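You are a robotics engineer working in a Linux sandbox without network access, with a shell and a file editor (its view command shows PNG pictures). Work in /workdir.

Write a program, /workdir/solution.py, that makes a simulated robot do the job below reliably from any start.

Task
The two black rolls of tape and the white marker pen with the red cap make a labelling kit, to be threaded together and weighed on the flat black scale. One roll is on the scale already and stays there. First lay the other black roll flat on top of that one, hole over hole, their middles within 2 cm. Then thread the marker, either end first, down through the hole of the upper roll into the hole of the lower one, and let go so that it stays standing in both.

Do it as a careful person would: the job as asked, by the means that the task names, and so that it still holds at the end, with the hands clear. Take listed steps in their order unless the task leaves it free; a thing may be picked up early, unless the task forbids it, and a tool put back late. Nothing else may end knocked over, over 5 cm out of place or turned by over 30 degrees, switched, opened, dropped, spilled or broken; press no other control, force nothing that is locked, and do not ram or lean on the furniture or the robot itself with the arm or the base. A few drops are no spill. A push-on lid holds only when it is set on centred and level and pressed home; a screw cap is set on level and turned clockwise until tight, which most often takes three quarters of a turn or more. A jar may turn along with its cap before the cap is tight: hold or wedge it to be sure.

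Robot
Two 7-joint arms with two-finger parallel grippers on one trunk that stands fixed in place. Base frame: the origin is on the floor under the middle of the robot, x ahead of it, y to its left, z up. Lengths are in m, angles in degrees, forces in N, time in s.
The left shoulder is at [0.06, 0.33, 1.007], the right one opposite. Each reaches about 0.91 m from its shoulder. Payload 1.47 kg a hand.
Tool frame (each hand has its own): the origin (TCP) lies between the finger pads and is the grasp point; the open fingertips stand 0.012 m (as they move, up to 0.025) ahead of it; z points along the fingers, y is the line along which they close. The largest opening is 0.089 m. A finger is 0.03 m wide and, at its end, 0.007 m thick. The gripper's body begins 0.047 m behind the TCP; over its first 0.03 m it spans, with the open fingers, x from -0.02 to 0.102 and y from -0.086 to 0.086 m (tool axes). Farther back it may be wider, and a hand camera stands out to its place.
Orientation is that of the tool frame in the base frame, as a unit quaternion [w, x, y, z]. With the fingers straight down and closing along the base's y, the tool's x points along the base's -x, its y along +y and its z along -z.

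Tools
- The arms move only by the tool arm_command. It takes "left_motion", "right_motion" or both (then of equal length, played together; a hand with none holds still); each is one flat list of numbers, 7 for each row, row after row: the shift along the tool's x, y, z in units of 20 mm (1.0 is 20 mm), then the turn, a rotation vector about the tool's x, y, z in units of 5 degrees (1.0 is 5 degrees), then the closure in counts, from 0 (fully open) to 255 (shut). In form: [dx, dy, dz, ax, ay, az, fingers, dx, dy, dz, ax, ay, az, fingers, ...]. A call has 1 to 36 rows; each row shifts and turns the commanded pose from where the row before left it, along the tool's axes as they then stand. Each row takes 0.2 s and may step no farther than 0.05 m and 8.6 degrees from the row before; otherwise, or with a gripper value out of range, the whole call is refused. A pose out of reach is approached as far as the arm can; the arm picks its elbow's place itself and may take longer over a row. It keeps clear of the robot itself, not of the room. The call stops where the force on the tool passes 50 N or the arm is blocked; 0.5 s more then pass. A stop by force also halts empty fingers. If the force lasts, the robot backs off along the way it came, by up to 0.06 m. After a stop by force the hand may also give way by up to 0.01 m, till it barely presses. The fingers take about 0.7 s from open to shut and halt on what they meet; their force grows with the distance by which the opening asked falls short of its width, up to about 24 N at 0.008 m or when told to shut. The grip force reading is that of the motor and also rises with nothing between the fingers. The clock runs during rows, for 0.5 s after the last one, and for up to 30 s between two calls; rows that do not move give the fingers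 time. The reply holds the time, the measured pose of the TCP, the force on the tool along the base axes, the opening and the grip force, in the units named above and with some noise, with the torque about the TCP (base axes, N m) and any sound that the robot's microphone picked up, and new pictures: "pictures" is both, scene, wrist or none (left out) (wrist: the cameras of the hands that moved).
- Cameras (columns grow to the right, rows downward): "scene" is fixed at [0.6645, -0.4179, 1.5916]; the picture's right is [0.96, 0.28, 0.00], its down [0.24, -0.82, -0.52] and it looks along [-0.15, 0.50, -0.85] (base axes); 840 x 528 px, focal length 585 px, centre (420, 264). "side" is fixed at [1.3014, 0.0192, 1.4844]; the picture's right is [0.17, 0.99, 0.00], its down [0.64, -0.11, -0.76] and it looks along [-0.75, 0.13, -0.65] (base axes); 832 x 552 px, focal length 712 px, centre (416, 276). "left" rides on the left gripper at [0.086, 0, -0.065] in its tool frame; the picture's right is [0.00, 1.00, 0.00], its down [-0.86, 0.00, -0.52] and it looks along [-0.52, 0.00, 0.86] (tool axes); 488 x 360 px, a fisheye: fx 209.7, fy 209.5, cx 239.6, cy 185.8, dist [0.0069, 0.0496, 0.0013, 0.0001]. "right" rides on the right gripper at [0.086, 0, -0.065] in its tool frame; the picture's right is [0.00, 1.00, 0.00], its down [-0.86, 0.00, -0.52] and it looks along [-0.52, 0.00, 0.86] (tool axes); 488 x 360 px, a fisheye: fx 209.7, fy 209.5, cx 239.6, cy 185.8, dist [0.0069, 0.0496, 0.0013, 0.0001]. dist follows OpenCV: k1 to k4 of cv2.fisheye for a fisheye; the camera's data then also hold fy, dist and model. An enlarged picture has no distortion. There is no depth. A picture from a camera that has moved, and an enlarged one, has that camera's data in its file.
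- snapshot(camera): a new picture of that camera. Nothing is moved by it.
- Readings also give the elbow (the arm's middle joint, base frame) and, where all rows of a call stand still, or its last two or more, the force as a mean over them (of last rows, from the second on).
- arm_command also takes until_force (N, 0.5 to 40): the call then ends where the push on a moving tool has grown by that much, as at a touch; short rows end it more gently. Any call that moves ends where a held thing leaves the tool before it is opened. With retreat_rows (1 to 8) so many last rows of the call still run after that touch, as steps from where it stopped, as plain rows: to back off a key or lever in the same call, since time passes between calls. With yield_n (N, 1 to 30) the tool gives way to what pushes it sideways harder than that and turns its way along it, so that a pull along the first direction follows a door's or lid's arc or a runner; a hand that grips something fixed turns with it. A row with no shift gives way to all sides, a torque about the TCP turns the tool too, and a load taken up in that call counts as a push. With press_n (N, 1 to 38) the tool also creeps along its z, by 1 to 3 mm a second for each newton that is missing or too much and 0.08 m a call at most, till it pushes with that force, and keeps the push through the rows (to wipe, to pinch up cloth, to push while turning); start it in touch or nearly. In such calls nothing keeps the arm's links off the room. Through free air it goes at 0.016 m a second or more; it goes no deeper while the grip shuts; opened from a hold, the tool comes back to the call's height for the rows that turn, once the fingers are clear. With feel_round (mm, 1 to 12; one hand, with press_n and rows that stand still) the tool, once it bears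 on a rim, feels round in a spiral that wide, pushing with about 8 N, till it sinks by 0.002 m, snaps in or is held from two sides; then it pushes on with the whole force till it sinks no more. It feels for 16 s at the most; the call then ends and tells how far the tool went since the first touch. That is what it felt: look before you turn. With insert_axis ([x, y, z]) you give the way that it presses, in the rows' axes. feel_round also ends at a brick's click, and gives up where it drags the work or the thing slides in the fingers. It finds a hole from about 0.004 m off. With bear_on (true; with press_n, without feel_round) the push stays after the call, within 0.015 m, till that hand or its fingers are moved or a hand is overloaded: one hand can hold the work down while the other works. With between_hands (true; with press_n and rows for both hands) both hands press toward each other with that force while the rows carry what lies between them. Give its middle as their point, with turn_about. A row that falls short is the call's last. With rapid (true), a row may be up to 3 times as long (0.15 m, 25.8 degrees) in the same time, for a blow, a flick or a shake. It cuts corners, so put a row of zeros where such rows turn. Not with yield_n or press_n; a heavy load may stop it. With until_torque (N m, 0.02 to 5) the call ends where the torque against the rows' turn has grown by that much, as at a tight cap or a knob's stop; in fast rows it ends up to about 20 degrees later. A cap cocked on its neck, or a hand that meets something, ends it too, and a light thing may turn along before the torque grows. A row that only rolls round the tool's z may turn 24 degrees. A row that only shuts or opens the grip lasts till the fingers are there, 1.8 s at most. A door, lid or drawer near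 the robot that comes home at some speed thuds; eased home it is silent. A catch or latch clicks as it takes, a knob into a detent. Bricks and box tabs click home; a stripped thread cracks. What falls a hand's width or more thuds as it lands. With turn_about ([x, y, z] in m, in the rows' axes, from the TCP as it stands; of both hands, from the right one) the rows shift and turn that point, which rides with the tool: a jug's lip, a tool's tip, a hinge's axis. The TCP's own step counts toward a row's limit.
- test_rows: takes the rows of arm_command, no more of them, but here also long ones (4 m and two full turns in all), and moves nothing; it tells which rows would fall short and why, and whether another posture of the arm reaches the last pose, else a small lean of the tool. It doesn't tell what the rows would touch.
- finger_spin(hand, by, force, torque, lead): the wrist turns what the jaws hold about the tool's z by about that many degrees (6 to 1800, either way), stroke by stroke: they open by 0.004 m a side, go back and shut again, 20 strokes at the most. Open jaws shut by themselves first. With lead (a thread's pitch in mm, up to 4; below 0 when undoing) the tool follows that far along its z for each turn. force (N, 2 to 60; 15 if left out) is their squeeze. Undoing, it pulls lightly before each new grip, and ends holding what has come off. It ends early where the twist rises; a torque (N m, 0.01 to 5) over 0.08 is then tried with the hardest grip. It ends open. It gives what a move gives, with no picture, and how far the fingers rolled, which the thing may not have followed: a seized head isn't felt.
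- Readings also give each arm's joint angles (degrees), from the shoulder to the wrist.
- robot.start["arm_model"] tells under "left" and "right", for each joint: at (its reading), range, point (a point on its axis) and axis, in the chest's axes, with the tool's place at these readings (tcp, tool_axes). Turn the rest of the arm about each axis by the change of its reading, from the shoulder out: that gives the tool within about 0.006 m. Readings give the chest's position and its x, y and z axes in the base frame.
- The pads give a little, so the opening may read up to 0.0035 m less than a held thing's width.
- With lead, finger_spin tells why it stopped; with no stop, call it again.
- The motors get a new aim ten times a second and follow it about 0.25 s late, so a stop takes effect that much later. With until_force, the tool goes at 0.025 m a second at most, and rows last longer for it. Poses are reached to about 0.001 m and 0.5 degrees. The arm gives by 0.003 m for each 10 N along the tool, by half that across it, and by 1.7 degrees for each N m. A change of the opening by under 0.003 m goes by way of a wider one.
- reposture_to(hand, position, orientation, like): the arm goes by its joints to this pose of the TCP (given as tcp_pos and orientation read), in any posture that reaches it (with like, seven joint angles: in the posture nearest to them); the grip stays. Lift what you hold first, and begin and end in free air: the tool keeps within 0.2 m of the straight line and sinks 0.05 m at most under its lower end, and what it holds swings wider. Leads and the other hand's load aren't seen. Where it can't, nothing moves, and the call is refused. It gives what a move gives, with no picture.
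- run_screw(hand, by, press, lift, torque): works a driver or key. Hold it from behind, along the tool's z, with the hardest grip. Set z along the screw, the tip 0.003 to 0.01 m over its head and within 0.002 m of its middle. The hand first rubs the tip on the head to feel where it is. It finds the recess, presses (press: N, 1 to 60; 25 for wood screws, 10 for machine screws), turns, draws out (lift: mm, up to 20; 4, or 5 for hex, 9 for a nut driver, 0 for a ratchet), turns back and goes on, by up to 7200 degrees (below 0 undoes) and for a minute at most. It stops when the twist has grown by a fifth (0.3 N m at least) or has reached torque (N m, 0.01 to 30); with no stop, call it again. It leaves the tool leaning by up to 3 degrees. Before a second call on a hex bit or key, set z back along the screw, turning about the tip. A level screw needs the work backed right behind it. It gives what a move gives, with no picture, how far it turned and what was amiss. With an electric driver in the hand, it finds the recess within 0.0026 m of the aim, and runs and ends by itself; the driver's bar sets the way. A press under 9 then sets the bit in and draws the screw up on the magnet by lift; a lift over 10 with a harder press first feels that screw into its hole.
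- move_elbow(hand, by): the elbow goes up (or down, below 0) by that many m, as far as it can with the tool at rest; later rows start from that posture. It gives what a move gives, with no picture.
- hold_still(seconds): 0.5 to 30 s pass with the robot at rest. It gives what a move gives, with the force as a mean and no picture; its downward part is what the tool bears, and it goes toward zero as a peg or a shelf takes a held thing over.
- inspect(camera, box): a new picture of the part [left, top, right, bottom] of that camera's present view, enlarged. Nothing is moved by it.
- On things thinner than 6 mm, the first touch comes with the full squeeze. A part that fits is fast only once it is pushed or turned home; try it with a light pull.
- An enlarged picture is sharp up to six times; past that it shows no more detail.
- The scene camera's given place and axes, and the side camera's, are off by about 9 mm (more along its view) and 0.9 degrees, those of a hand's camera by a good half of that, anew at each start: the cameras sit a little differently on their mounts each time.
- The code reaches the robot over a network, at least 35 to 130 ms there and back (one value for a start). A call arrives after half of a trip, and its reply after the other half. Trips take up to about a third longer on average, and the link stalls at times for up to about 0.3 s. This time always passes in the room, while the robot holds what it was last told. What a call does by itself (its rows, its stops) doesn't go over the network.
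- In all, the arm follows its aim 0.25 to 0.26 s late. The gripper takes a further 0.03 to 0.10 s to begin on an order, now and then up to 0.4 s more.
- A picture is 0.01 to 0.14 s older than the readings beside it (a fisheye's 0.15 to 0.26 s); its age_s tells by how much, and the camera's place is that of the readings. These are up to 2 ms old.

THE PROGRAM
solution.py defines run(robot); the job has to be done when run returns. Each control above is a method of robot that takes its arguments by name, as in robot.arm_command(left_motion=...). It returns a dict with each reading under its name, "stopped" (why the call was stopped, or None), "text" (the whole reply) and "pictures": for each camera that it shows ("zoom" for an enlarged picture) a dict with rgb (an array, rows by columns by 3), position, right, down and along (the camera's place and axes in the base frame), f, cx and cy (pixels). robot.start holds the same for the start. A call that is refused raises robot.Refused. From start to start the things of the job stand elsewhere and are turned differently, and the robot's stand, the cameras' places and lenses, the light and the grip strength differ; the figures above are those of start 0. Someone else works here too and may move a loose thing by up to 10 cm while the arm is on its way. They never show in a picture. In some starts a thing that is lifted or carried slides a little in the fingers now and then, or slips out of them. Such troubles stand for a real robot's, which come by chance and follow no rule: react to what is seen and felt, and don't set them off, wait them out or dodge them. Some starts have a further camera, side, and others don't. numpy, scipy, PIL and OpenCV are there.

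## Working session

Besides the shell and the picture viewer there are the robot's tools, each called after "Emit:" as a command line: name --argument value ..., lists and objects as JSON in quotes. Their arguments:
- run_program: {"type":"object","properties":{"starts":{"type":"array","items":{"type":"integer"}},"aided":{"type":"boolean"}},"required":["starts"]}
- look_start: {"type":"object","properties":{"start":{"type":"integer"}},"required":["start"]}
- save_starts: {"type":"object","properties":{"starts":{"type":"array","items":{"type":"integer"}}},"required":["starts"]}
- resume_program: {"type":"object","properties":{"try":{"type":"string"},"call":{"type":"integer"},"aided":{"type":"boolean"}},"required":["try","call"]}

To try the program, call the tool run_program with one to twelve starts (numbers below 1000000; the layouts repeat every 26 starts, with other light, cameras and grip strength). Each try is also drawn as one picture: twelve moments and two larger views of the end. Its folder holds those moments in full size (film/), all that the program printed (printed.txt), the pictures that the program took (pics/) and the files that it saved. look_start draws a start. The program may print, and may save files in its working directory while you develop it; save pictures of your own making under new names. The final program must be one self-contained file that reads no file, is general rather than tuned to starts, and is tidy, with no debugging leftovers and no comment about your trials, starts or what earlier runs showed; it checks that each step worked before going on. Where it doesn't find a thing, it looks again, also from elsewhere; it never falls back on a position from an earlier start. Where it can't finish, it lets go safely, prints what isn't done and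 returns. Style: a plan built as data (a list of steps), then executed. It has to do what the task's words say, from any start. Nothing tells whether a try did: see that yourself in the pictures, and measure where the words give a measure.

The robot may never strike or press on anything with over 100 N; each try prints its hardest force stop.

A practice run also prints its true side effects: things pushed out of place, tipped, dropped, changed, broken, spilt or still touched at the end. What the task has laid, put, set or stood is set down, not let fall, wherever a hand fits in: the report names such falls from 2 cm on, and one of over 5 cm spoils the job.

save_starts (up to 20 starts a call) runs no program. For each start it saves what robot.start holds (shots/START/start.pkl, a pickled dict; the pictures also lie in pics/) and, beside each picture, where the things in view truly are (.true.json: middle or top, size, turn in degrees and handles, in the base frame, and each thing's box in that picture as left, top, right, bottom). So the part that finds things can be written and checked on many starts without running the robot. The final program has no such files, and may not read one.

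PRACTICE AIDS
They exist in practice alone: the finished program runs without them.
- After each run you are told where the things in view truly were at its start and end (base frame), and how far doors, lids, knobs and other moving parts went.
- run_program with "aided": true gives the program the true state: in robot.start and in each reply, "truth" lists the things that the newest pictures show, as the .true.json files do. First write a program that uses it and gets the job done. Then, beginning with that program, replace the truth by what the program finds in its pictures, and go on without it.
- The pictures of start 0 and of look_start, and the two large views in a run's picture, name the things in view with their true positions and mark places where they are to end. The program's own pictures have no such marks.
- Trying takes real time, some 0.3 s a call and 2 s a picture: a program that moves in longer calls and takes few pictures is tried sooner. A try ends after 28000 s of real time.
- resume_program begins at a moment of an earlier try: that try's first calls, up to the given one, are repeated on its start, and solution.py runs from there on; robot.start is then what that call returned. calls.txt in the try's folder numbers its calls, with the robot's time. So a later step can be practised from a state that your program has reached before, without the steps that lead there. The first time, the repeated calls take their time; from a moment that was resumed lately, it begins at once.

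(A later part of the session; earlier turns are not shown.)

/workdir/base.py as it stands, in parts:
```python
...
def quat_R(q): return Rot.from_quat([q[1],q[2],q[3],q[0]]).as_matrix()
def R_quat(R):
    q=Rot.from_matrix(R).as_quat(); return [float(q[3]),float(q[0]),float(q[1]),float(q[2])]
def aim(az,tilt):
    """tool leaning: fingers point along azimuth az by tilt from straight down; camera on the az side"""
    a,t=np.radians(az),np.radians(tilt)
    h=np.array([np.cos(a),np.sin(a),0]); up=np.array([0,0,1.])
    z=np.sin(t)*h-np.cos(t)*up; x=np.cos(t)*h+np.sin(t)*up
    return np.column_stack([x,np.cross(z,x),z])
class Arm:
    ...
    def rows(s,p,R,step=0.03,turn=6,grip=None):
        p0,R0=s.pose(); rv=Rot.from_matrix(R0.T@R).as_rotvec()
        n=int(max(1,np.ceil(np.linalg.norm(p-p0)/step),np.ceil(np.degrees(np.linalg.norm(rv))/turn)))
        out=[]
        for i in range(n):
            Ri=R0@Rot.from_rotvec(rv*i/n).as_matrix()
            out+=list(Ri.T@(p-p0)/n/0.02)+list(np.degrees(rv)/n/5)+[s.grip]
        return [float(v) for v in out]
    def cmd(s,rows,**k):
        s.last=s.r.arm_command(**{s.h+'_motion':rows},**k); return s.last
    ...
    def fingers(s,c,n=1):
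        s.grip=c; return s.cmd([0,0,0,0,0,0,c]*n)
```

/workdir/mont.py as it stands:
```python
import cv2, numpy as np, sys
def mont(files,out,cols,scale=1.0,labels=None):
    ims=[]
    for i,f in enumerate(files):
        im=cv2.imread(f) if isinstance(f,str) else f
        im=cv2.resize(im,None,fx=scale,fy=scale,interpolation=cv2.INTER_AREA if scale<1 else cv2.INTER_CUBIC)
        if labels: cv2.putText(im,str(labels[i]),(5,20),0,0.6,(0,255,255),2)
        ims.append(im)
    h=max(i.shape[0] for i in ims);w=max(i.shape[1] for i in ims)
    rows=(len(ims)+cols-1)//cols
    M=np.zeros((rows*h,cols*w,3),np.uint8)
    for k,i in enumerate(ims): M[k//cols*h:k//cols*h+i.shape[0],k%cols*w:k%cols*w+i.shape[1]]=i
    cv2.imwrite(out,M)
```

```bash
cd /workdir/runs/003_start1; ls . pics; sed -e "s/'truth'.*//" printed.txt | cut -c1-400; cat calls.txt | head -20 | cut -c1-200
```

```text
.:
calls.txt
film
film.png
pics
printed.txt
solution.py

pics:
000_left.json
000_left.png
000_right.json
000_right.png
000_scene.json
000_scene.png
000_side.json
000_side.png
015_right.json
015_right.png
016_zoom.json
016_zoom.png
017_zoom.json
017_zoom.png
018_zoom.json
018_zoom.png
055_side.json
055_side.png
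058_side.json
058_side.png
059_zoom.json
059_zoom.png
{
t: 2.7
left_tcp_pos: [0.4351, 0.1586, 1.0213]
left_orientation: [0.0, 0.0, 1.0, 0.0]
left_wrist_force: [0.4, 0.5, 0.5]
left_wrist_torque: [0.0, -0.02, 0.0]
left_grip_width: 0.0889
left_gripper_force: 0.1
left_joint angles: [39.7, -13.1, -13.7, 121.3, -3.2, 71.4, -152.6]
left_elbow: [0.0545, 0.3515, 1.3043]
right_tcp_pos: [0.5798, -0.0497, 0.8996]
right_orientation: [-0.057, 0.943, 0.208, 0.253]
right_wrist_force: [-0.7, -0.5, 0.0]
right_wrist_torque: [-0.02, -0.04, 0.03]
right_grip_width: 0.089
right_gripper_force: 0.1
right_joint angles: [95.3, 35.0, -69.6, 119.9, 65.3, 28.5, -40.9]
right_elbow: [0.0894, -0.1425, 1.2364]
chest position: [0.0001, 0.0, 1.007]
chest axes: [[1.0, 0.0, 0.0], [0.0, 1.0, 0.0], [0.0, 0.0, 1.0]]
0 0.089 0.0 3.5
30 0.0787 0.1 4.5
60 0.0679 0.0 5.4
100 0.0539 0.0 6.4
140 0.0402 0.0 7.4
180 0.0261 0.1 8.4
200 0.0189 0.1 9.3
220 0.012 0.0 10.3
240 0.0054 0.1 11.3
255 0.0 19.4 12.3
0 0.0882 0.0 13.6
taken ['stopped', 'text', 'taken', 
1.57 times; it has an f, cx and cy of its own
{'position': array([ 0.6183, -0.0323,  1.0001]), 'right': array([ 0.4232, -0.906 , -0.0035]), 'down': array([-0.9058, -0.4231,  0.0186]), 'along': array([-0.0183, -0.0048, -0.9998]), 'f': 329.7, 'cx': 169.0, 'cy': 325.4, 'age_s': 0.222, 'rgb': (488, 488, 3)}
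{'position': array([ 0.6183, -0.0323,  1.0001]), 'right': array([ 0.4232, -0.906 , -0.0035]), 'down': array([-0.9058, -0.4231,  0.0186]), 'along': array([-0.0183, -0.0048, -0.9998]), 'f': 1188.9, 'cx': 241.1, 'cy': 520.8, 'age_s': 0.203, 'rgb': (488, 488, 3)}
{'position': array([ 0.6183, -0.0323,  1.0001]), 'right': array([ 0.4232, -0.906 , -0.0035]), 'down': array([-0.9058, -0.4231,  0.0186]), 'along': array([-0.0183, -0.0048, -0.9998]), 'f': 113.8, 'cx': 243.8, 'cy': 243.8, 'age_s': 0.217, 'rgb': (488, 488, 3)}
go right [ 0.57 -0.02  0.77] err mm [ 0.9 -2.  -0.5] deg 0.31 None [73.4, 56.3, -55.7, 92.9, 52.1, 60.4, -23.1] [-0.2, -0.2, 0.3] t 15.7
go right [ 0.57 -0.02  0.72] err mm [-0.5 -0.9 12.5] deg 0.18 stopped in row 15 (right hand): the force on the tool changed by as much as was asked; the commanded pose now lies on the row's line, as far along as the tool got [72.2, 59.7, -53.1, 92.7, 55.2, 57.2, -24.5] [-0.3, 0.3, 0.6] t 19.2
touch 0 0 0.0882 [ 0.5695 -0.0209  0.7325]
t: 19.2
left_tcp_pos: [0.435, 0.1585, 1.0213]
left_orientation: [0.0, 0.0, 1.0, 0.0]
left_wrist_force: [0.0, -0.4, -0.3]
left_wrist_torque: [-0.01, 0.01, 0.02]
left_grip_width: 0.0889
left_gripper_force: 0.1
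left_joint angles: [39.7, -13.1, -13.7, 121.3, -3.2, 71.4, -152.6]
left_elbow: [0.0545, 0.3515, 1.3043]
right_tcp_pos: [0.5695, -0.0209, 0.7325]
right_orientation: [0.0, 0.977, 0.215, 0.0]
right_wrist_force: [-0.3, 0.3, 0.6]
right_wrist_torque: [0.04, -0.01, 0.01]
right_grip_width: 0.0882
right_gripper_force: 0.8
right_joint angles: [72.2, 59.7, -53.1, 92.7, 55.2, 57.2, -24.5]
right_elbow: [0.1823, -0.0879, 1.1307]
right joints allow a turn about the tool's z of: [200.0, -210.0]
chest position: [0.0001, 0.0, 1.007]
chest axes: [[1.0, 0.0, 0.0], [0.0, 1.0, 0.0], [0.0, 0.0, 1.0]]
stopped in row 15 (right hand): the force on the tool changed by as much as was asked; the commanded pose now lies on the row's line, as far along as the tool got
go right [ 0.5695 -0.0209  0.7525] err mm [1.  0.  0.1] deg 0.29 None [72.7, 57.7, -54.3, 92.8, 53.4, 58.7, -24.2] [0.3, 0.1, 0.7] t 20.8
go right [ 0.57 -0.02  0.77] err mm [-1.9  1.1 -1.8] deg 0.29 None [73.6, 55.9, -55.2, 93.3, 51.9, 59.7, -23.3] [0.0, 0.3, 0.2] t 22.8
go right [ 0.57 -0.02  0.72] err mm [ 0.5  1.3 19.4] deg 0.18 stopped in row 13 (right hand): the force on the tool changed by as much as was asked; the commanded pose now lies on the row's line, as far along as the tool got [71.7, 58.5, -52.5, 92.4, 53.5, 57.2, -23.4] [0.2, -0.4, -0.4] t 26.0
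touch 0 60 0.0675 [ 0.5705 -0.0187  0.7394]
go right [ 0.5705 -0.0187  0.7594] err mm [-1.8  0.2  0.1] deg 0.18 None [72.7, 56.3, -53.7, 93.1, 51.7, 58.6, -22.6] [0.4, 0.2, -0.6] t 26.8
go right [ 0.57 -0.02  0.77] err mm [ 0.5 -0.8  0.9] deg 0.13 None [72.8, 55.1, -54.4, 93.2, 50.7, 59.3, -22.8] [-0.4, -0.1, 0.6] t 28.1
go right [ 0.57 -0.02  0.72] err mm [ 2.2 -0.3 25.4] deg 0.07 stopped in row 10 (right hand): the force on the tool changed by as much as was asked; the commanded pose now lies on the row's line, as far along as the tool got [71.1, 57.3, -51.8, 92.5, 52.0, 57.1, -23.3] [-0.5, 0.7, 0.2] t 30.6
touch 0 200 0.019 [ 0.5722 -0.0203  0.7454]
go right [ 0.5722 -0.0203  0.7654] err mm [-1.2  1.2 -0.9] deg 0.07 None [71.9, 55.3, -53.0, 92.8, 50.3, 58.5, -22.4] [-0.5, -0.5, 0.5] t 31.6
go right [ 0.57 -0.02  0.77] err mm [ 1.6 -1.   1.2] deg 0.19 None [77.9, 44.1, -42.7, 114.4, 87.0, 15.1, -56.5] [0.2, -0.3, 0.0] t 33.4
go right [ 0.57 -0.02  0.72] err mm [-0.1 -0.4 18.1] deg 0.24 stopped in row 13 (right hand): the force on the tool changed by as much as was asked; the commanded pose now lies on the row's line, as far along as the tool got [74.7, 48.0, -38.8, 111.7, 94.4, 14.3, -62.7] [-0.2, 0.2, 0.6] t 36.6
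touch 30 0 0.089 [ 0.5699 -0.0204  0.7381]
go right [ 0.5699 -0.0204  0.7581] err mm [-0.7 -1.   1.8] deg 0.16 None [76.2, 44.8, -40.4, 113.9, 89.5, 13.9, -59.0] [-0.4, -0.8, -0.3] t 37.6
go right [ 0.57 -0.02  0.77] err mm [-0.2  0.7 -1. ] deg 0.27 None [77.1, 43.9, -41.4, 114.3, 86.3, 14.3, -56.2] [0.3, -0.4, 0.1] t 38.4
go right [ 0.57 -0.02  0.72] err mm [ 0.3  1.6 24.3] deg 0.31 stopped in row 10 (right hand): the force on the tool changed by as much as was asked; the commanded pose now lies on the row's line, as far along as the tool got [74.2, 46.8, -38.0, 111.9, 93.8, 13.1, -62.6] [-0.6, 0.9, 0.8] t 41.0
touch 30 60 0.0681 [ 0.5703 -0.0184  0.7443]
go right [ 0.5703 -0.0184  0.7643] err mm [ 1.6 -0.2 -0.7] deg 0.34 None [75.6, 44.3, -40.1, 113.5, 86.3, 14.2, -56.2] [-0.6, 0.7, 0.0] t 41.7
go right [ 0.57 -0.02  0.77] err mm [ 0.1  0.6 -0.5] deg 0.29 None [76.1, 43.2, -40.2, 114.3, 86.6, 13.3, -56.9] [-1.0, -0.3, 0.7] t 43.0
go right [ 0.57 -0.02  0.72] err mm [-3.1  0.6 29.4] deg 0.15 stopped in row 9 (right hand): the force on the tool changed by as much as was asked; the commanded pose now lies on the row's line, as far along as the tool got [74.3, 45.3, -37.5, 113.0, 92.3, 12.2, -61.8] [-0.5, -0.4, -0.1] t 45.5
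touch 30 200 0.0188 [ 0.5669 -0.0194  0.7494]
go right [ 0.5669 -0.0194  0.7694] err mm [ 0.  -0.5  0.3] deg 0.22 None [75.9, 42.5, -39.7, 115.0, 85.3, 13.1, -55.9] [-0.6, 0.8, 0.0] t 46.2
go right [ 0.57 -0.02  0.77] err mm [ 1.  -0.9 -1.2] deg 0.28 None [84.4, 49.4, -49.2, 114.3, 140.5, 17.3, -102.3] [-0.7, 0.5, 0.0] t 47.4
go right [ 0.57 -0.02  0.72] err mm [ 1.3  0.9 19.3] deg 0.34 stopped in row 13 (right hand): the force on the tool changed by as much as was asked; the commanded pose now lies on the row's line, as far along as the tool got [84.2, 55.0, -48.7, 112.5, 145.0, 19.2, -102.5] [0.2, 0.5, 0.1] t 50.5
touch 45 0 0.0887 [ 0.5713 -0.0191  0.7393]
go right [ 0.5713 -0.0191  0.7593] err mm [-2.  -1.6 -0.6] deg 0.19 None [84.9, 51.5, -49.6, 114.2, 142.2, 18.4, -102.3] [0.2, -0.1, -1.2] t 51.3
go right [ 0.57 -0.02  0.77] err mm [ 0.4 -0.1  0.5] deg 0.21 None [85.0, 49.6, -49.7, 114.4, 140.2, 17.3, -101.5] [0.7, -0.4, -0.7] t 52.6
go right [ 0.57 -0.02  0.72] err mm [ 1.6  0.2 24.1] deg 0.24 stopped in row 11 (right hand): the force on the tool changed by as much as was asked; the commanded pose now lies on the row's line, as far along as the tool got [84.6, 54.4, -49.4, 113.1, 144.0, 19.7, -102.1] [0.0, -1.7, 0.3] t 55.3
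touch 45 60 0.0681 [ 0.5716 -0.0198  0.7441]
go right [ 0.5716 -0.0198  0.7641] err mm [ 1.3 -0.5 -0.4] deg 0.35 None [85.0, 51.4, -50.0, 113.8, 141.4, 18.0, -101.2] [-0.1, 0.3, -0.7] t 56.2
go right [ 0.57 -0.02  0.77] err mm [-0.1  0.   0.3] deg 0.35 None [85.6, 50.1, -50.2, 114.5, 140.6, 17.3, -101.0] [1.0, 0.0, 0.2] t 57.5
go right [ 0.57 -0.02  0.72] err mm [-1.5  0.5 28.5] deg 0.17 stopped in row 10 (right hand): the force on the tool changed by as much as was asked; the commanded pose now lies on the row's line, as far along as the tool got [85.5, 53.8, -49.9, 113.7, 143.4, 19.3, -101.4] [-0.8, 0.4, -0.1] t 60.0
touch 45 200 0.0191 [ 0.5685 -0.0195  0.7485]
go right [ 0.5685 -0.0195  0.7685] err mm [-0.4  1.1 -0.4] deg 0.17 None [85.9, 50.4, -50.1, 114.5, 140.0, 17.4, -100.3] [0.3, 0.4, -0.2] t 60.8
go right [ 0.57 -0.02  0.85] err mm [-0.7  0.8  0.1] deg 0.11 None [72.1, 44.7, -53.9, 92.0, 39.3, 63.9, -81.9] [-0.6, 0.1, -1.0] t 64.1
go right [ 0.6  -0.02  0.8 ] err mm [-0.1 -0.3 -1.7] deg 0.14 None [64.4, 52.3, -48.2, 85.6, 42.3, 61.5, -83.4] [0.6, 0.4, 0.0] t 65.3
{'stopped': None, 'text': 'right hand would fall short: row 1 (row 1: the arm is stretched; short by 0.287 m and 0.0 degrees; no clear posture reaches the last pose from here)', 'right hand would fall short': 'row 1 (row 1: the arm is stretched; short by 0.287 m and 0.0 degrees; no clear posture reaches the last pose from here)', 
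1 2.7 s reposture_to
2 3.5 s arm_command
3 4.5 s arm_command
4 5.4 s arm_command
5 6.4 s arm_command
6 7.4 s arm_command
7 8.4 s arm_command
8 9.3 s arm_command
9 10.3 s arm_command
10 11.3 s arm_command
11 12.3 s arm_command
12 13.6 s arm_command
13 13.7 s snapshot
14 13.8 s inspect
15 13.9 s inspect
16 13.9 s inspect
17 15.7 s arm_command
18 19.2 s arm_command
19 20.8 s arm_command
20 22.8 s arm_command
```

View /workdir/runs/003_start1/film.png

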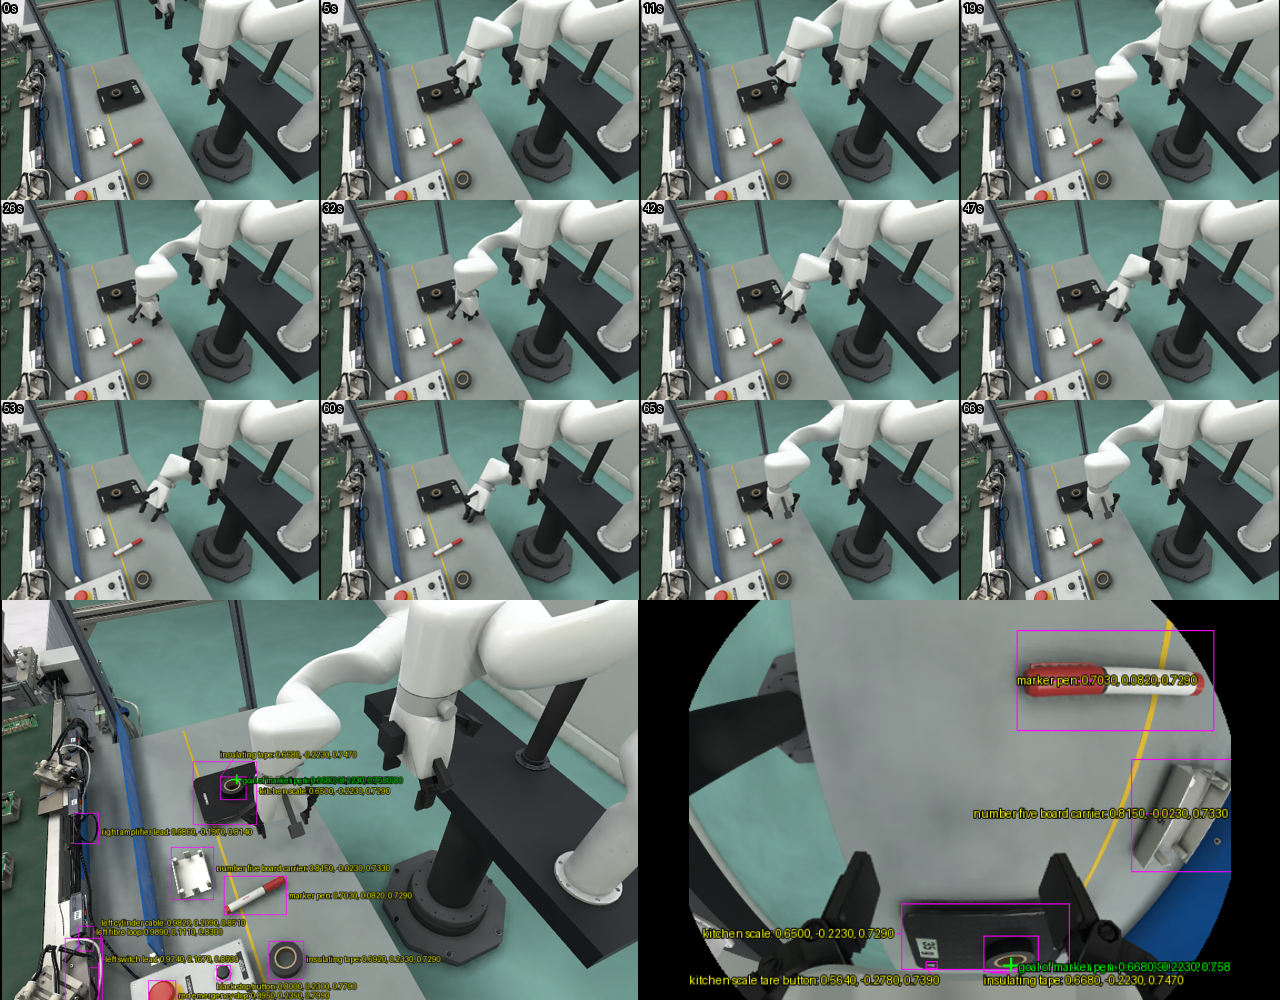

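```bash
cd /workdir; python3 -c "
from mont import mont
p='runs/003_start1/pics/'
mont([p+'015_right.png',p+'016_zoom.png',p+'017_zoom.png',p+'018_zoom.png'],'tmp/a.png',4,1)
"; cat runs/003_start1/pics/059_zoom.json
```

```text
{"position": [1.2117, 0.073, 1.3634], "right": [-0.1173, 0.9931, 0.0], "down": [0.5959, 0.0704, -0.8], "along": [-0.7945, -0.0938, -0.6], "f": 1461.9, "cx": 455.7, "cy": 307.4, "age_s": 0.02}
```

View /workdir/tmp/a.png

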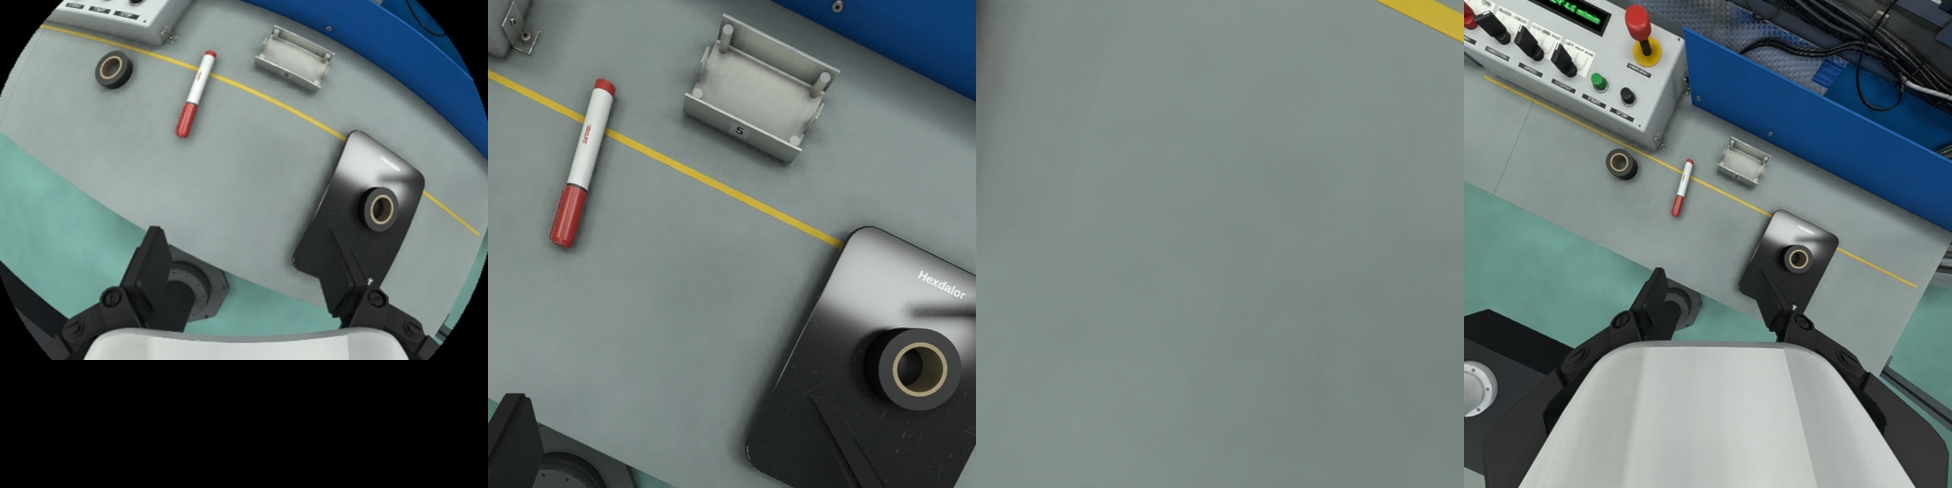

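View /workdir/runs/003_start1/pics/059_zoom.png

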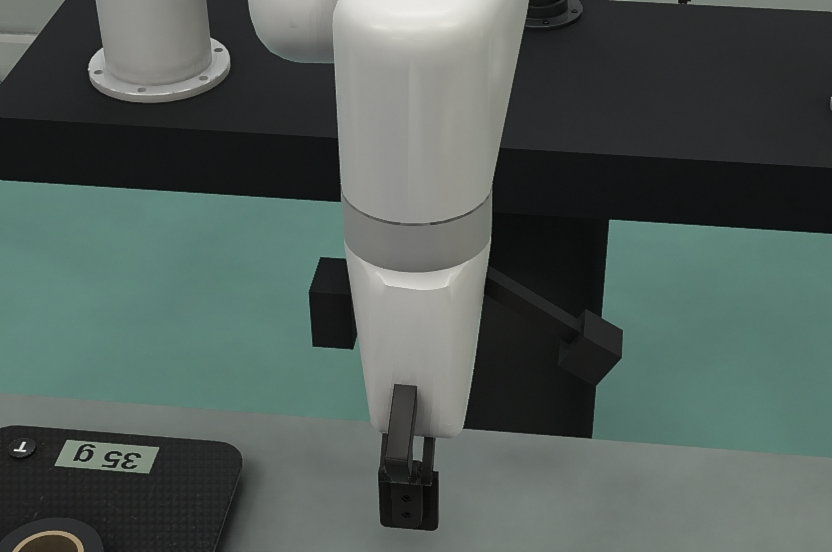

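```bash
cd /workdir; cat > vis0.py <<'E'
import numpy as np, cv2, json, pickle
def load(path):
    p=json.load(open(path+'.json')); p['rgb']=cv2.imread(path+'.png')[:,:,::-1].copy()
    for k in('position','right','down','along'): p[k]=np.array(p[k])
    return p
def proj(p,X):
    d=(X-p['position'])@np.column_stack([p['right'],p['down'],p['along']])
    if p.get('model')=='fisheye':
        r=np.hypot(d[...,0],d[...,1])+1e-12; th=np.arctan2(r,d[...,2]); k=p['dist']
        td=th*(1+k[0]*th**2+k[1]*th**4+k[2]*th**6+k[3]*th**8)
        return np.stack([p['cx']+p['f']*td*d[...,0]/r,p['cy']+p['fy']*td*d[...,1]/r],-1)
    return np.stack([p['cx']+p['f']*d[...,0]/d[...,2],p['cy']+p['f']*d[...,1]/d[...,2]],-1)
def ray(p,u,v): 
    d=p['along']+p['right']*(u-p['cx'])/p['f']+p['down']*(v-p['cy'])/p['f']; return d/np.linalg.norm(d)
def rect(p,z,x0=0.3,x1=1.1,y0=-0.8,y1=0.7,res=0.002):
    xs=np.arange(x1,x0,-res); ys=np.arange(y1,y0,-res)
    X=np.stack(np.broadcast_arrays(xs[:,None],ys[None],z),-1)
    uv=proj(p,X).astype(np.float32)
    return cv2.remap(p['rgb'],uv[...,0],uv[...,1],cv2.INTER_LINEAR)
E
python3 -c "
from vis0 import *
from mont import mont
p=load('runs/003_start1/pics/059_zoom')
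for n,(u,v) in dict(tipL=(379,525),tipR=(438,529),boxbl=(312,347),boxtl=(310,290),boxback=(321,258),cam1=(597,385),cam2=(622,357),cam3=(622,330),cam4=(589,310),cam5=(559,357),bodyL=(370,425),bodyR=(464,430),wristL=(343,200),wristR=(492,200)).items():
    d=ray(p,u,v)
    for x in (0.6,0.62):
        X=p['position']+d*(x-p['position'][0])/d[0]; print(n,x,np.round([X[1]+0.02,0.798-X[2]],4),end='   ')
    print()
ims=[]
for s,c in ((2,'scene'),(2,'right'),(4,'scene'),(4,'right'),(3,'scene'),(18,'scene')):
    im=rect(load(f'shots/{s}/pics/000_{c}'),0.72)[:,:,::-1].copy()
    for x in np.arange(0.4,1.1,0.1): cv2.putText(im,'%.1f'%x,(0,int((1.1-x)/.002)),0,0.4,(0,255,255)); cv2.line(im,(0,int((1.1-x)/.002)),(15,int((1.1-x)/.002)),(0,255,255))
    for y in np.arange(-0.7,0.7,0.1): cv2.putText(im,'%.1f'%y,(int((0.7-y)/.002),390),0,0.4,(0,255,255)); cv2.line(im,(int((0.7-y)/.002),385),(int((0.7-y)/.002),400),(0,255,255))
    ims.append(im)
mont(ims,'tmp/a.png',2)
"
```

```text
tipL 0.6 [-0.0254  0.0633]   tipL 0.62 [-0.0215  0.0427]   
tipR 0.6 [0.0102 0.0624]   tipR 0.62 [0.0129 0.0419]   
boxbl 0.6 [-0.0582 -0.0695]   boxbl 0.62 [-0.0532 -0.0857]   
boxtl 0.6 [-0.0569 -0.1081]   boxtl 0.62 [-0.052  -0.1231]   
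boxback 0.6 [-0.0498 -0.1294]   boxback 0.62 [-0.0452 -0.1436]   
cam1 0.6 [ 0.0977 -0.0578]   cam1 0.62 [ 0.0975 -0.0744]   
cam2 0.6 [ 0.1097 -0.0783]   cam2 0.62 [ 0.1092 -0.0943]   
cam3 0.6 [ 0.1085 -0.0964]   cam3 0.62 [ 0.108  -0.1117]   
cam4 0.6 [ 0.0906 -0.1079]   cam4 0.62 [ 0.0907 -0.1229]   
cam5 0.6 [ 0.0764 -0.0752]   cam5 0.62 [ 0.0769 -0.0912]   
bodyL 0.6 [-0.028 -0.016]   bodyL 0.62 [-0.0241 -0.034 ]   
bodyR 0.6 [ 0.0255 -0.0178]   bodyR 0.62 [ 0.0277 -0.0357]   
wristL 0.6 [-0.0365 -0.1662]   wristL 0.62 [-0.0323 -0.1792]   
wristR 0.6 [ 0.039  -0.1718]   wristR 0.62 [ 0.0407 -0.1847]   
```

View /workdir/tmp/a.png

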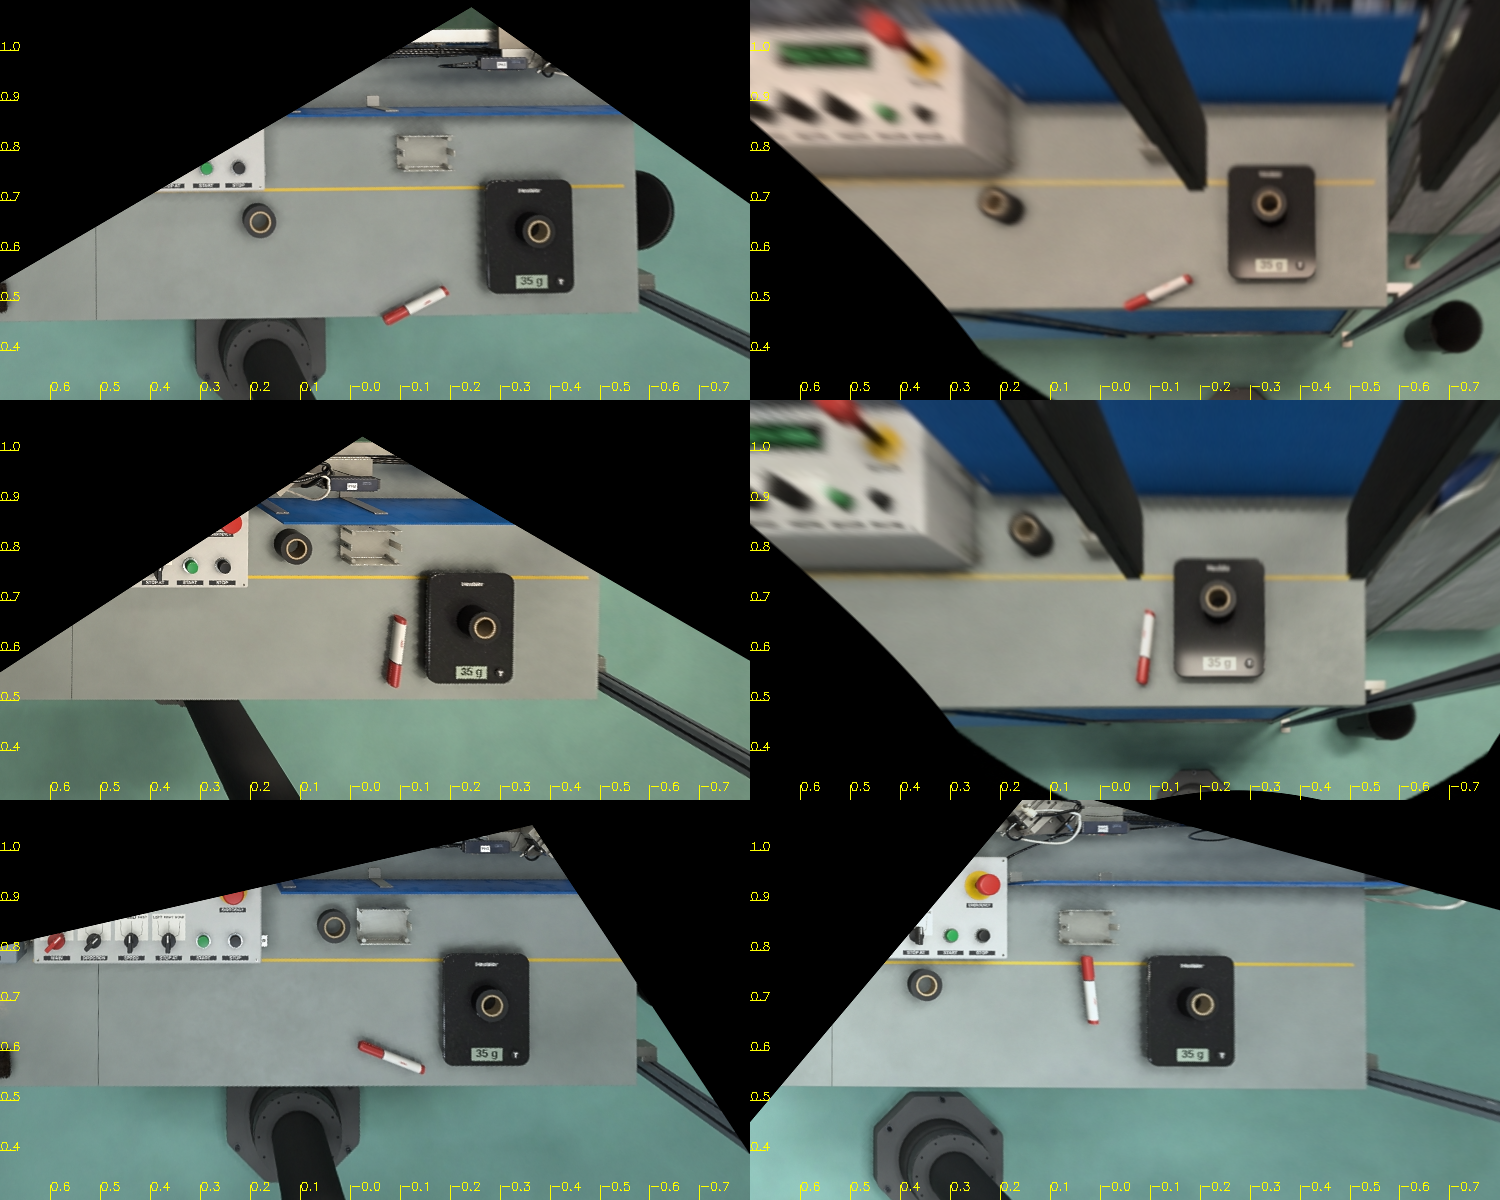

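```bash
cd /workdir; cat > kin0.py <<'E'
class Chain:
    def __init__(s,start,hand):
        m=start['arm_model'][hand]
        C=np.array(start['chest axes'],float).T; o=np.array(start['chest position'],float)
        s.at=np.radians(m['at']); s.low,s.high=np.radians(m['range']).T
        s.points=np.array(m['point'])@C.T+o
        ax=np.array(m['axis'])@C.T; s.axes=ax/np.linalg.norm(ax,axis=1,keepdims=True)
        s.tcp=C@m['tcp']+o; s.frame=Rot.from_matrix(C@np.array(m['tool_axes']).T).as_matrix()
        s.cross=np.array([np.cross(np.eye(3),a) for a in s.axes])
    def fk(s,q):
        n=len(q); R=np.tile(np.eye(3),(n,1,1)); t=np.zeros((n,3)); P=[];A=[]
        for j in range(7):
            P.append(R@s.points[j]+t); A.append(R@s.axes[j])
            d=(q[:,j]-s.at[j])[:,None,None]; K=s.cross[j]
            R=R@(np.eye(3)+np.sin(d)*K+(1-np.cos(d))*(K@K))
            t=P[-1]-R@s.points[j]
        return R@s.tcp+t,R@s.frame,np.stack(P,1),np.stack(A,1)
    def ik(s,p,R,q,rounds=60,margin=np.radians(8)):
        q=q.copy()
        for i in range(rounds):
            pp,RR,P,A=s.fk(q)
            e=np.concatenate([p-pp,0.3*Rot.from_matrix(R@RR.transpose(0,2,1)).as_rotvec()],1)
            J=np.concatenate([np.cross(A,pp[:,None]-P),0.3*A],2)
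            dq=(J@np.linalg.solve(J.transpose(0,2,1)@J+4e-4*np.eye(6),e[...,None]))[...,0]
            dq*=np.minimum(1,0.35/(np.abs(dq).max(1,keepdims=True)+1e-9))
            q=np.clip(q+dq,s.low+margin,s.high-margin)
        return q,np.linalg.norm(e,axis=1)
E
cat base.py kin0.py > tmp/k.py; cat >> tmp/k.py <<'E'
d=pickle.load(open('shots/1/start.pkl','rb'))
c=Chain(d,'right')
for q,p in (([95.3, 35.0, -69.6, 119.9, 65.3, 28.5, -40.9],[0.5798, -0.0497, 0.8996]),([72.2, 59.7, -53.1, 92.7, 55.2, 57.2, -24.5],[0.5695, -0.0209, 0.7325]),([85.5, 53.8, -49.9, 113.7, 143.4, 19.3, -101.4],[0.5685,-0.0195,0.7485])):
    print((c.fk(np.radians([q]))[0][0]-p)*1e3)
for h in('left','right'):
    c=Chain(d,h)
    for j4 in (-3,10,20,23,30,40,60,90,120,150):
        q=np.radians([[0,0,0,j4,0,0,0]]); o=c.fk(q); print(h,j4,np.linalg.norm(o[2][0,4]-o[2][0,0]).round(4),o[2][0,4].round(3),o[0][0].round(3), o[1][0][:,2].round(2))
E
python3 tmp/k.py
```

```text
[-0.11092626  0.42381946 -0.15845326]
[ 0.3110408  -0.09180052 -0.05011378]
[ 0.80937275 -0.06200868  0.5711558 ]
left -3 0.6323 [0.017 0.33  1.638] [-0.071  0.33   1.88 ] [-0.05  0.    1.  ]
left 10 0.6446 [0.096 0.33  1.651] [0.064 0.33  1.907] [0.17 0.   0.98]
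left 20 0.6485 [0.157 0.33  1.648] [0.17  0.33  1.906] [0.34 0.   0.94]
left 23 0.6487 [0.175 0.33  1.645] [0.202 0.33  1.902] [0.39 0.   0.92]
left 30 0.6475 [0.217 0.33  1.635] [0.274 0.33  1.887] [ 0.5  -0.    0.87]
left 40 0.6416 [0.273 0.33  1.612] [0.374 0.33  1.85 ] [ 0.64 -0.    0.77]
left 60 0.6153 [0.371 0.33  1.538] [0.546 0.33  1.728] [ 0.87 -0.    0.5 ]
left 90 0.5415 [0.455 0.33  1.377] [0.702 0.33  1.454] [ 1. -0. -0.]
left 120 0.4314 [0.448 0.33  1.196] [0.7   0.33  1.138] [ 0.87 -0.   -0.5 ]
left 150 0.293 [0.351 0.33  1.042] [0.54  0.33  0.866] [ 0.5  -0.   -0.87]
right -3 0.6325 [ 0.017 -0.33   1.638] [-0.072 -0.33   1.88 ] [-0.05 -0.    1.  ]
right 10 0.6448 [ 0.096 -0.33   1.651] [ 0.064 -0.33   1.907] [ 0.17 -0.    0.98]
right 20 0.6486 [ 0.157 -0.33   1.648] [ 0.17  -0.33   1.906] [ 0.34 -0.    0.94]
right 23 0.6488 [ 0.175 -0.33   1.646] [ 0.202 -0.33   1.902] [ 0.39 -0.    0.92]
right 30 0.6476 [ 0.217 -0.33   1.635] [ 0.274 -0.33   1.887] [ 0.5  -0.    0.87]
right 40 0.6417 [ 0.273 -0.33   1.612] [ 0.374 -0.33   1.85 ] [ 0.64 -0.    0.77]
right 60 0.6154 [ 0.37  -0.33   1.538] [ 0.546 -0.33   1.728] [ 0.87 -0.    0.5 ]
right 90 0.5415 [ 0.455 -0.33   1.377] [ 0.702 -0.33   1.454] [ 1. -0.  0.]
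right 120 0.4313 [ 0.448 -0.33   1.196] [ 0.7   -0.33   1.138] [ 0.87 -0.   -0.5 ]
right 150 0.2929 [ 0.351 -0.33   1.042] [ 0.54  -0.33   0.866] [ 0.5  -0.   -0.87]
```

```bash
cd /workdir; cat > base2.py <<'E'
class Arm2(Arm):
    def __init__(s,robot,hand):
        super().__init__(robot,hand); s.c=Chain(robot.start,hand); s.aimed=None; s.log=[]
    def meas(s): return np.array(s.last[s.h+'_tcp_pos']),quat_R(s.last[s.h+'_orientation'])
    def pose(s): return s.aimed if s.aimed is not None else s.meas()
    def go(s,p,R,step=0.03,turn=6,still=0,**k):
        p=np.array(p,float); rows=s.rows(p,R,step,turn)+[0,0,0,0,0,0,s.grip]*still
        while rows:
            s.cmd(rows[:252],**k); rows=rows[252:]
            if s.last['stopped']: break
        s.aimed=None if s.last['stopped'] else (p,R)
        s.rep('go',p,R); return s.last
    def rep(s,n,p,R):
        p1,R1=s.meas()
        print(n,np.round(p,4),'err',np.round((p1-p)*1e3,1),'%.2f'%np.degrees(Rot.from_matrix(R1.T@R).magnitude()),s.last['stopped'],s.last[s.h+'_joint angles'],'w',s.last[s.h+'_grip_width'],s.last[s.h+'_gripper_force'],'t',s.last['t'])
    def jump(s,p,R):
        p=np.array(p,float); q0=np.radians(s.last[s.h+'_joint angles']); g=np.random.default_rng(0)
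        seeds=np.clip(q0+g.normal(0,1.0,(200,7))*[.5,.5,.5,.5,1.5,.7,1.5],s.c.low,s.c.high)
        q,e=s.c.ik(p,R,seeds); P=s.c.fk(q)[2]
        cost=np.abs(q-q0).sum(1)*0.1+(e>1e-3)*100+(P[:,3,2]<1.05)*10+(np.maximum(0,np.abs(q[:,[0,2,4,6]])-2.2)).sum(1)*3
        b=q[cost.argmin()]; print('want',np.degrees(b).round(0),cost.min())
        s.last=s.r.reposture_to(hand=s.h,position=p.tolist(),orientation=R_quat(R),like=np.degrees(b).tolist()); s.aimed=(p,R); s.rep('jump',p,R)
    def zoom(s,X,rad,tag):
        p,R=s.meas(); C=R@np.array([[0,-.8557,-.5175],[1,0,0],[0,-.5175,.8557]]); d=(np.array(X)-p-R@[.086,0,-.065])@C
        r=np.hypot(*d[:2]); th=np.arctan2(r,d[2]); k=[0.0069,0.0496,0.0013,0.0001]; td=th*(1+k[0]*th**2+k[1]*th**4)
        u,v=239.6+209.7*td*d[0]/r,185.8+209.5*td*d[1]/r; h=209.7*rad/np.linalg.norm(d)
        box=[float(x) for x in (max(0,u-h),max(0,v-h),min(488,u+h),min(360,v+h))]
        z=s.r.inspect(camera=s.h,box=box); pic=z['pictures']['zoom']
        s.log.append((tag,pic,s.last[s.h+'_tcp_pos'],s.last[s.h+'_orientation'],box,z.get('truth'))); pickle.dump(s.log,open('log_%s.pkl'%s.h,'wb'))
E
cat base.py kin0.py base2.py > solution.py; cat >> solution.py <<'E'
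def run(robot):
    T=robot.start['truth']
    low=[np.array(t['centre']) for t in T if t['name']=='insulating tape' and t['centre'][2]>0.74][0]+[0,0,.0095]
    mk=[t for t in T if t['name']=='marker pen'][0]; mc=np.array(mk['centre'])
    L=Arm2(robot,'left'); L.go([0.36,0.5,1.05],L.pose()[1])
    a=Arm2(robot,'right')
    def view(X,az,t,d):
        R=aim(az,t); C=R@[-.5175,0,.8557]; return X-d*C-R@[.086,0,-.065],R
    a.jump(*view(low,10,30,0.28)); a.zoom(low,0.06,'ring')
    for az,t,d in ((10,30,.2),(-35,30,.2),(55,30,.2),(55,0,.22),(10,50,.2),(10,15,.18)):
        a.go(*view(low,az,t,d),still=1); a.zoom(low,0.045,'ring')
    p=robot.start['pictures']['side']; d=a.pose()[0]+[0,0,.05]-p['position']; u=p['cx']+p['f']*(d@p['right'])/(d@p['along']); v=p['cy']+p['f']*(d@p['down'])/(d@p['along'])
    a.go(a.pose()[0]+[0,0,.02],aim(0,-10)); robot.inspect(camera='side',box=[max(0,u-130),max(0,v-130),u+130,v+130])
    az=(mk['yaw']+90-30)%180-90+30; R=aim(az,45); h=np.array([np.cos(np.radians(az)),np.sin(np.radians(az)),0])
    corner=np.array([mc[0],mc[1],0.7215])-0.008*h; p=corner-R@[-.015,0,.0254]
    a.grip=100
    a.go(p+[0,0,.12],R,still=1); a.zoom(mc,0.085,'marker')
    a.go(p+[0,0,.04],R,still=1); a.zoom(mc,0.085,'marker')
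    a.go(p,R,step=.005,until_force=3); r=a.fingers(255); a.rep('grip',p,R)
    robot.snapshot(camera='right');a.zoom(mc,0.085,'held')
    a.go(p+[0,0,.15],R,step=.02); a.zoom(mc+[0,0,.15],0.085,'held')
    R2=aim(180+45,-45); tip=R.T@(mc+h*.0675-p); mid=R.T@(mc-p)
    p2=low+[0,0,.04]-R2@tip
    a.jump(p2+[0,0,.05],R2); a.go(p2,R2,still=1); robot.snapshot(camera='right'); a.zoom(p2+R2@mid-[0,0,.02],0.11,'held')
    a.go(p2-[0,0,.03],R2,still=1); a.zoom(low+[0,0,.02],0.07,'held')
    a.go(p2-[0,0,.07],R2,step=.003,until_force=2); robot.snapshot(camera='right'); robot.snapshot(camera='scene')
    print(a.last['text'])
E
```

```text
(no output)
```

Emit:
run_program --starts '[1]' --aided true

```text
start 1: the program crashed; ended at 34 s after 28 calls; force stops 0; side effects: marker is still touched; picture: runs/004_start1/film.png
truly, at the start (base frame, m): insulating tape middle [0.692, 0.233, 0.729], turned -94.0 degrees; insulating tape middle [0.668, -0.223, 0.747], turned -90.0 degrees; marker pen middle [0.703, 0.082, 0.729], turned -170.0 degrees; kitchen scale tare button middle [0.564, -0.278, 0.739], slid to -0.0 (shut 0.0, open 0.002); kitchen scale middle [0.65, -0.223, 0.729], turned -90.0 degrees; black stop button middle [0.8, 0.23, 0.779], slid to -0.0 (shut 0.0, open 0.005)
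truly, at the end (base frame, m): insulating tape middle [0.692, 0.233, 0.729], turned -94.0 degrees; insulating tape middle [0.668, -0.223, 0.747], turned -90.0 degrees; marker pen middle [0.659, 0.084, 0.872], turned -170.0 degrees; black stop button middle [0.8, 0.23, 0.779], slid to -0.0 (shut 0.0, open 0.005); number five board carrier middle [0.815, -0.023, 0.733], turned 0.0 degrees; green start button middle [0.8, 0.29, 0.779], slid to -0.0 (shut 0.0, open 0.005); red emergency stop middle [0.895, 0.235, 0.799], slid to 0.0 (shut 0.0, open 0.008); station selector middle [0.8, 0.355, 0.784], turned to 60.0 degrees (shut 0.0, open 120.0); kitchen scale middle [0.65, -0.223, 0.729], turned -90.0 degrees; left switch lead middle [0.974, 0.167, 0.853]; left fibre loop middle [0.989, 0.111, 0.83]; left second amplifier lead middle [0.991, 0.033, 0.846]; left cylinder cable middle [0.982, 0.209, 0.851]; kitchen scale tare button middle [0.564, -0.278, 0.739], slid to -0.0 (shut 0.0, open 0.002); speed dial middle [0.8, 0.425, 0.784], turned to 60.0 degrees (shut 0.0, open 120.0); left near clamp jaw middle [1.039, 0.185, 0.87], slid to 0.0003 (shut 0.0, open 0.06)
truly, parts that move: kitchen scale tare button slides from 0 (shut) to 2 (open) mm: -0 at the start, -0 to -0 on the way, -0 at the end; black stop button slides from 0 (shut) to 5 (open) mm: -0 at the start, -0 to -0 on the way, -0 at the end; right near clamp jaw slides from 0 (shut) to 60 (open) mm: 0.3 at the start, 0.3 to 0.3 on the way, 0.3 at the end; green start button slides from 0 (shut) to 5 (open) mm: -0 at the start, -0 to -0 on the way, -0 at the end; red emergency stop slides from 0 (shut) to 8 (open) mm: 0 at the start, 0 to 0 on the way, 0 at the end; station selector turns from 0 (shut)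 to 120 (open) degrees: 60 at the start, 60 to 60 on the way, 60 at the end; speed dial turns from 0 (shut) to 120 (open) degrees: 60 at the start, 60 to 60 on the way, 60 at the end; left near clamp jaw slides from 0 (shut) to 60 (open) mm: 0.3 at the start, 0.3 to 0.3 on the way, 0.3 at the end
 [-0.5  1.3 -1.2] 0.26 None [39.7, 19.4, -25.9, 126.8, 39.6, 7.3, -31.0] w 0.089 0.1 t 7.9
go [ 0.6369 -0.2013  0.8572] err [-0.2 -0.7 -0.1] 0.34 None [78.9, 46.5, -66.1, 115.3, 32.9, 28.8, 35.2] w 0.089 0.0 t 10.3
go [ 0.6463 -0.2541  0.8572] err [ 1.1 -0.1  0.8] 0.23 None [9.4, 22.0, -7.9, 113.1, 49.0, 35.9, -90.9] w 0.089 0.0 t 14.2
go [ 0.684  -0.2002  0.8798] err [ 0.7 -0.8  1.1] 0.26 None [25.3, 38.9, -19.3, 78.4, 13.1, 64.8, -50.6] w 0.089 0.1 t 16.1
go [ 0.599  -0.2352  0.8381] err [0.5 0.9 0.8] 0.12 None [-43.7, 48.2, 68.2, 139.4, 39.7, -50.8, -61.9] w 0.089 0.1 t 19.6
go [ 0.6521 -0.2258  0.8443] err [ 1.6 -0.2  1.6] 0.37 None [-15.2, 64.6, 64.1, 63.2, 116.9, -67.7, -149.1] w 0.089 0.1 t 21.7
go [ 0.6521 -0.2258  0.8643] err [ -2.3  -1.5 -14.7] 18.59 None [0.6, 78.2, 74.3, 24.8, 107.4, -87.4, -162.7] w 0.089 0.1 t 23.1
go [0.6879 0.0793 0.8701] err [-42.9   1.5   0.1] 18.38 None [22.6, 56.1, 38.7, 91.8, 53.1, -53.2, -60.1] w 0.0539 0.0 t 26.4
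go [0.6879 0.0793 0.7901] err [-21.3   3.6  -0.1] 18.38 None [25.6, 68.0, 33.6, 83.1, 44.9, -51.9, -54.5] w 0.0539 0.0 t 27.9
go [0.6879 0.0793 0.7501] err [-8.9  5.7  5.5] 18.34 None [26.7, 74.7, 33.0, 75.9, 42.3, -50.6, -54.7] w 0.0539 0.0 t 30.4
grip [0.6879 0.0793 0.7501] err [-8.7  5.4  5.3] 18.34 None [26.6, 74.7, 33.0, 75.9, 42.3, -50.6, -54.7] w 0.0159 24.4 t 31.5
go [0.6879 0.0793 0.9001] err [-51.8  -1.   -1.2] 18.18 None [21.9, 51.5, 39.8, 94.4, 56.7, -52.9, -61.9] w 0.0159 23.8 t 33.9
want [-50.  61.  86.  91. 126. -41.  -9.] 0.46093543743801757
Traceback (most recent call last):
  File "solution.py", line 115, in run
    a.jump(p2+[0,0,.05],R2); a.go(p2,R2,still=1); robot.snapshot(camera='right'); a.zoom(p2+R2@mid-[0,0,.02],0.11,'held')
    ~~~~~~^^^^^^^^^^^^^^^^^
  File "solution.py", line 84, in jump
    s.last=s.r.reposture_to(hand=s.h,position=p.tolist(),orientation=R_quat(R),like=np.degrees(b).tolist()); s.aimed=(p,R); s.rep('jump',p,R)
           ~~~~~~~~~~~~~~~~^^^^^^^^^^^^^^^^^^^^^^^^^^^^^^^^^^^^^^^^^^^^^^^^^^^^^^^^^^^^^^^^^^^^^^^^^^^^^^^^
Refused: it found no way there; nothing moved
```

```bash
cd /workdir; head -5 runs/004_start1/printed.txt | cut -c1-250; ls runs/004_start1 runs/004_start1/pics | grep -v json | tr '\n' ' '; python3 -c "
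from mont import mont
import glob
f=sorted(glob.glob('runs/004_start1/pics/*zoom.png')); 
import cv2
ims=[cv2.imread(x) for x in f]
mont([i for k,i in enumerate(ims) if i.shape[1]==488 and k in (0,1,4,5,8,9,10,11)],'tmp/a.png',4,1)
cv2.imwrite('tmp/b.png',[i for i in ims if i.shape[1]!=488][0])
"
```

```text
go [0.36 0.5  1.05] err [ 2.3  0.9 -2.5] 0.20 None [47.2, -52.7, -50.4, 125.3, -37.7, 93.5, -171.9] w 0.0889 0.0 t 3.0
want [ 57.  11. -46. 125.  21.  18. -15.] 0.5493718399542102
jump [ 0.6323 -0.2293  0.9372] err [-0.6 -0.6 -0.5] 0.26 None [54.1, 10.2, -43.8, 125.5, 19.2, 17.7, -14.4] w 0.089 0.0 t 6.4
go [ 0.6307 -0.2296  0.8572] err [-0.5  1.3 -1.2] 0.26 None [39.7, 19.4, -25.9, 126.8, 39.6, 7.3, -31.0] w 0.089 0.1 t 7.9
go [ 0.6369 -0.2013  0.8572] err [-0.2 -0.7 -0.1] 0.34 None [78.9, 46.5, -66.1, 115.3, 32.9, 28.8, 35.2] w 0.089 0.0 t 10.3
runs/004_start1: calls.txt film film.png log_right.pkl pics printed.txt solution.py  runs/004_start1/pics: 000_left.png 000_right.png 000_scene.png 000_side.png 004_zoom.png 006_zoom.png 008_zoom.png 011_zoom.png 013_zoom.png 016_zoom.png 018_zoom.png 020_zoom.png 023_zoom.png 025_zoom.png 029_right.png 030_zoom.png 032_zoom.png 
```

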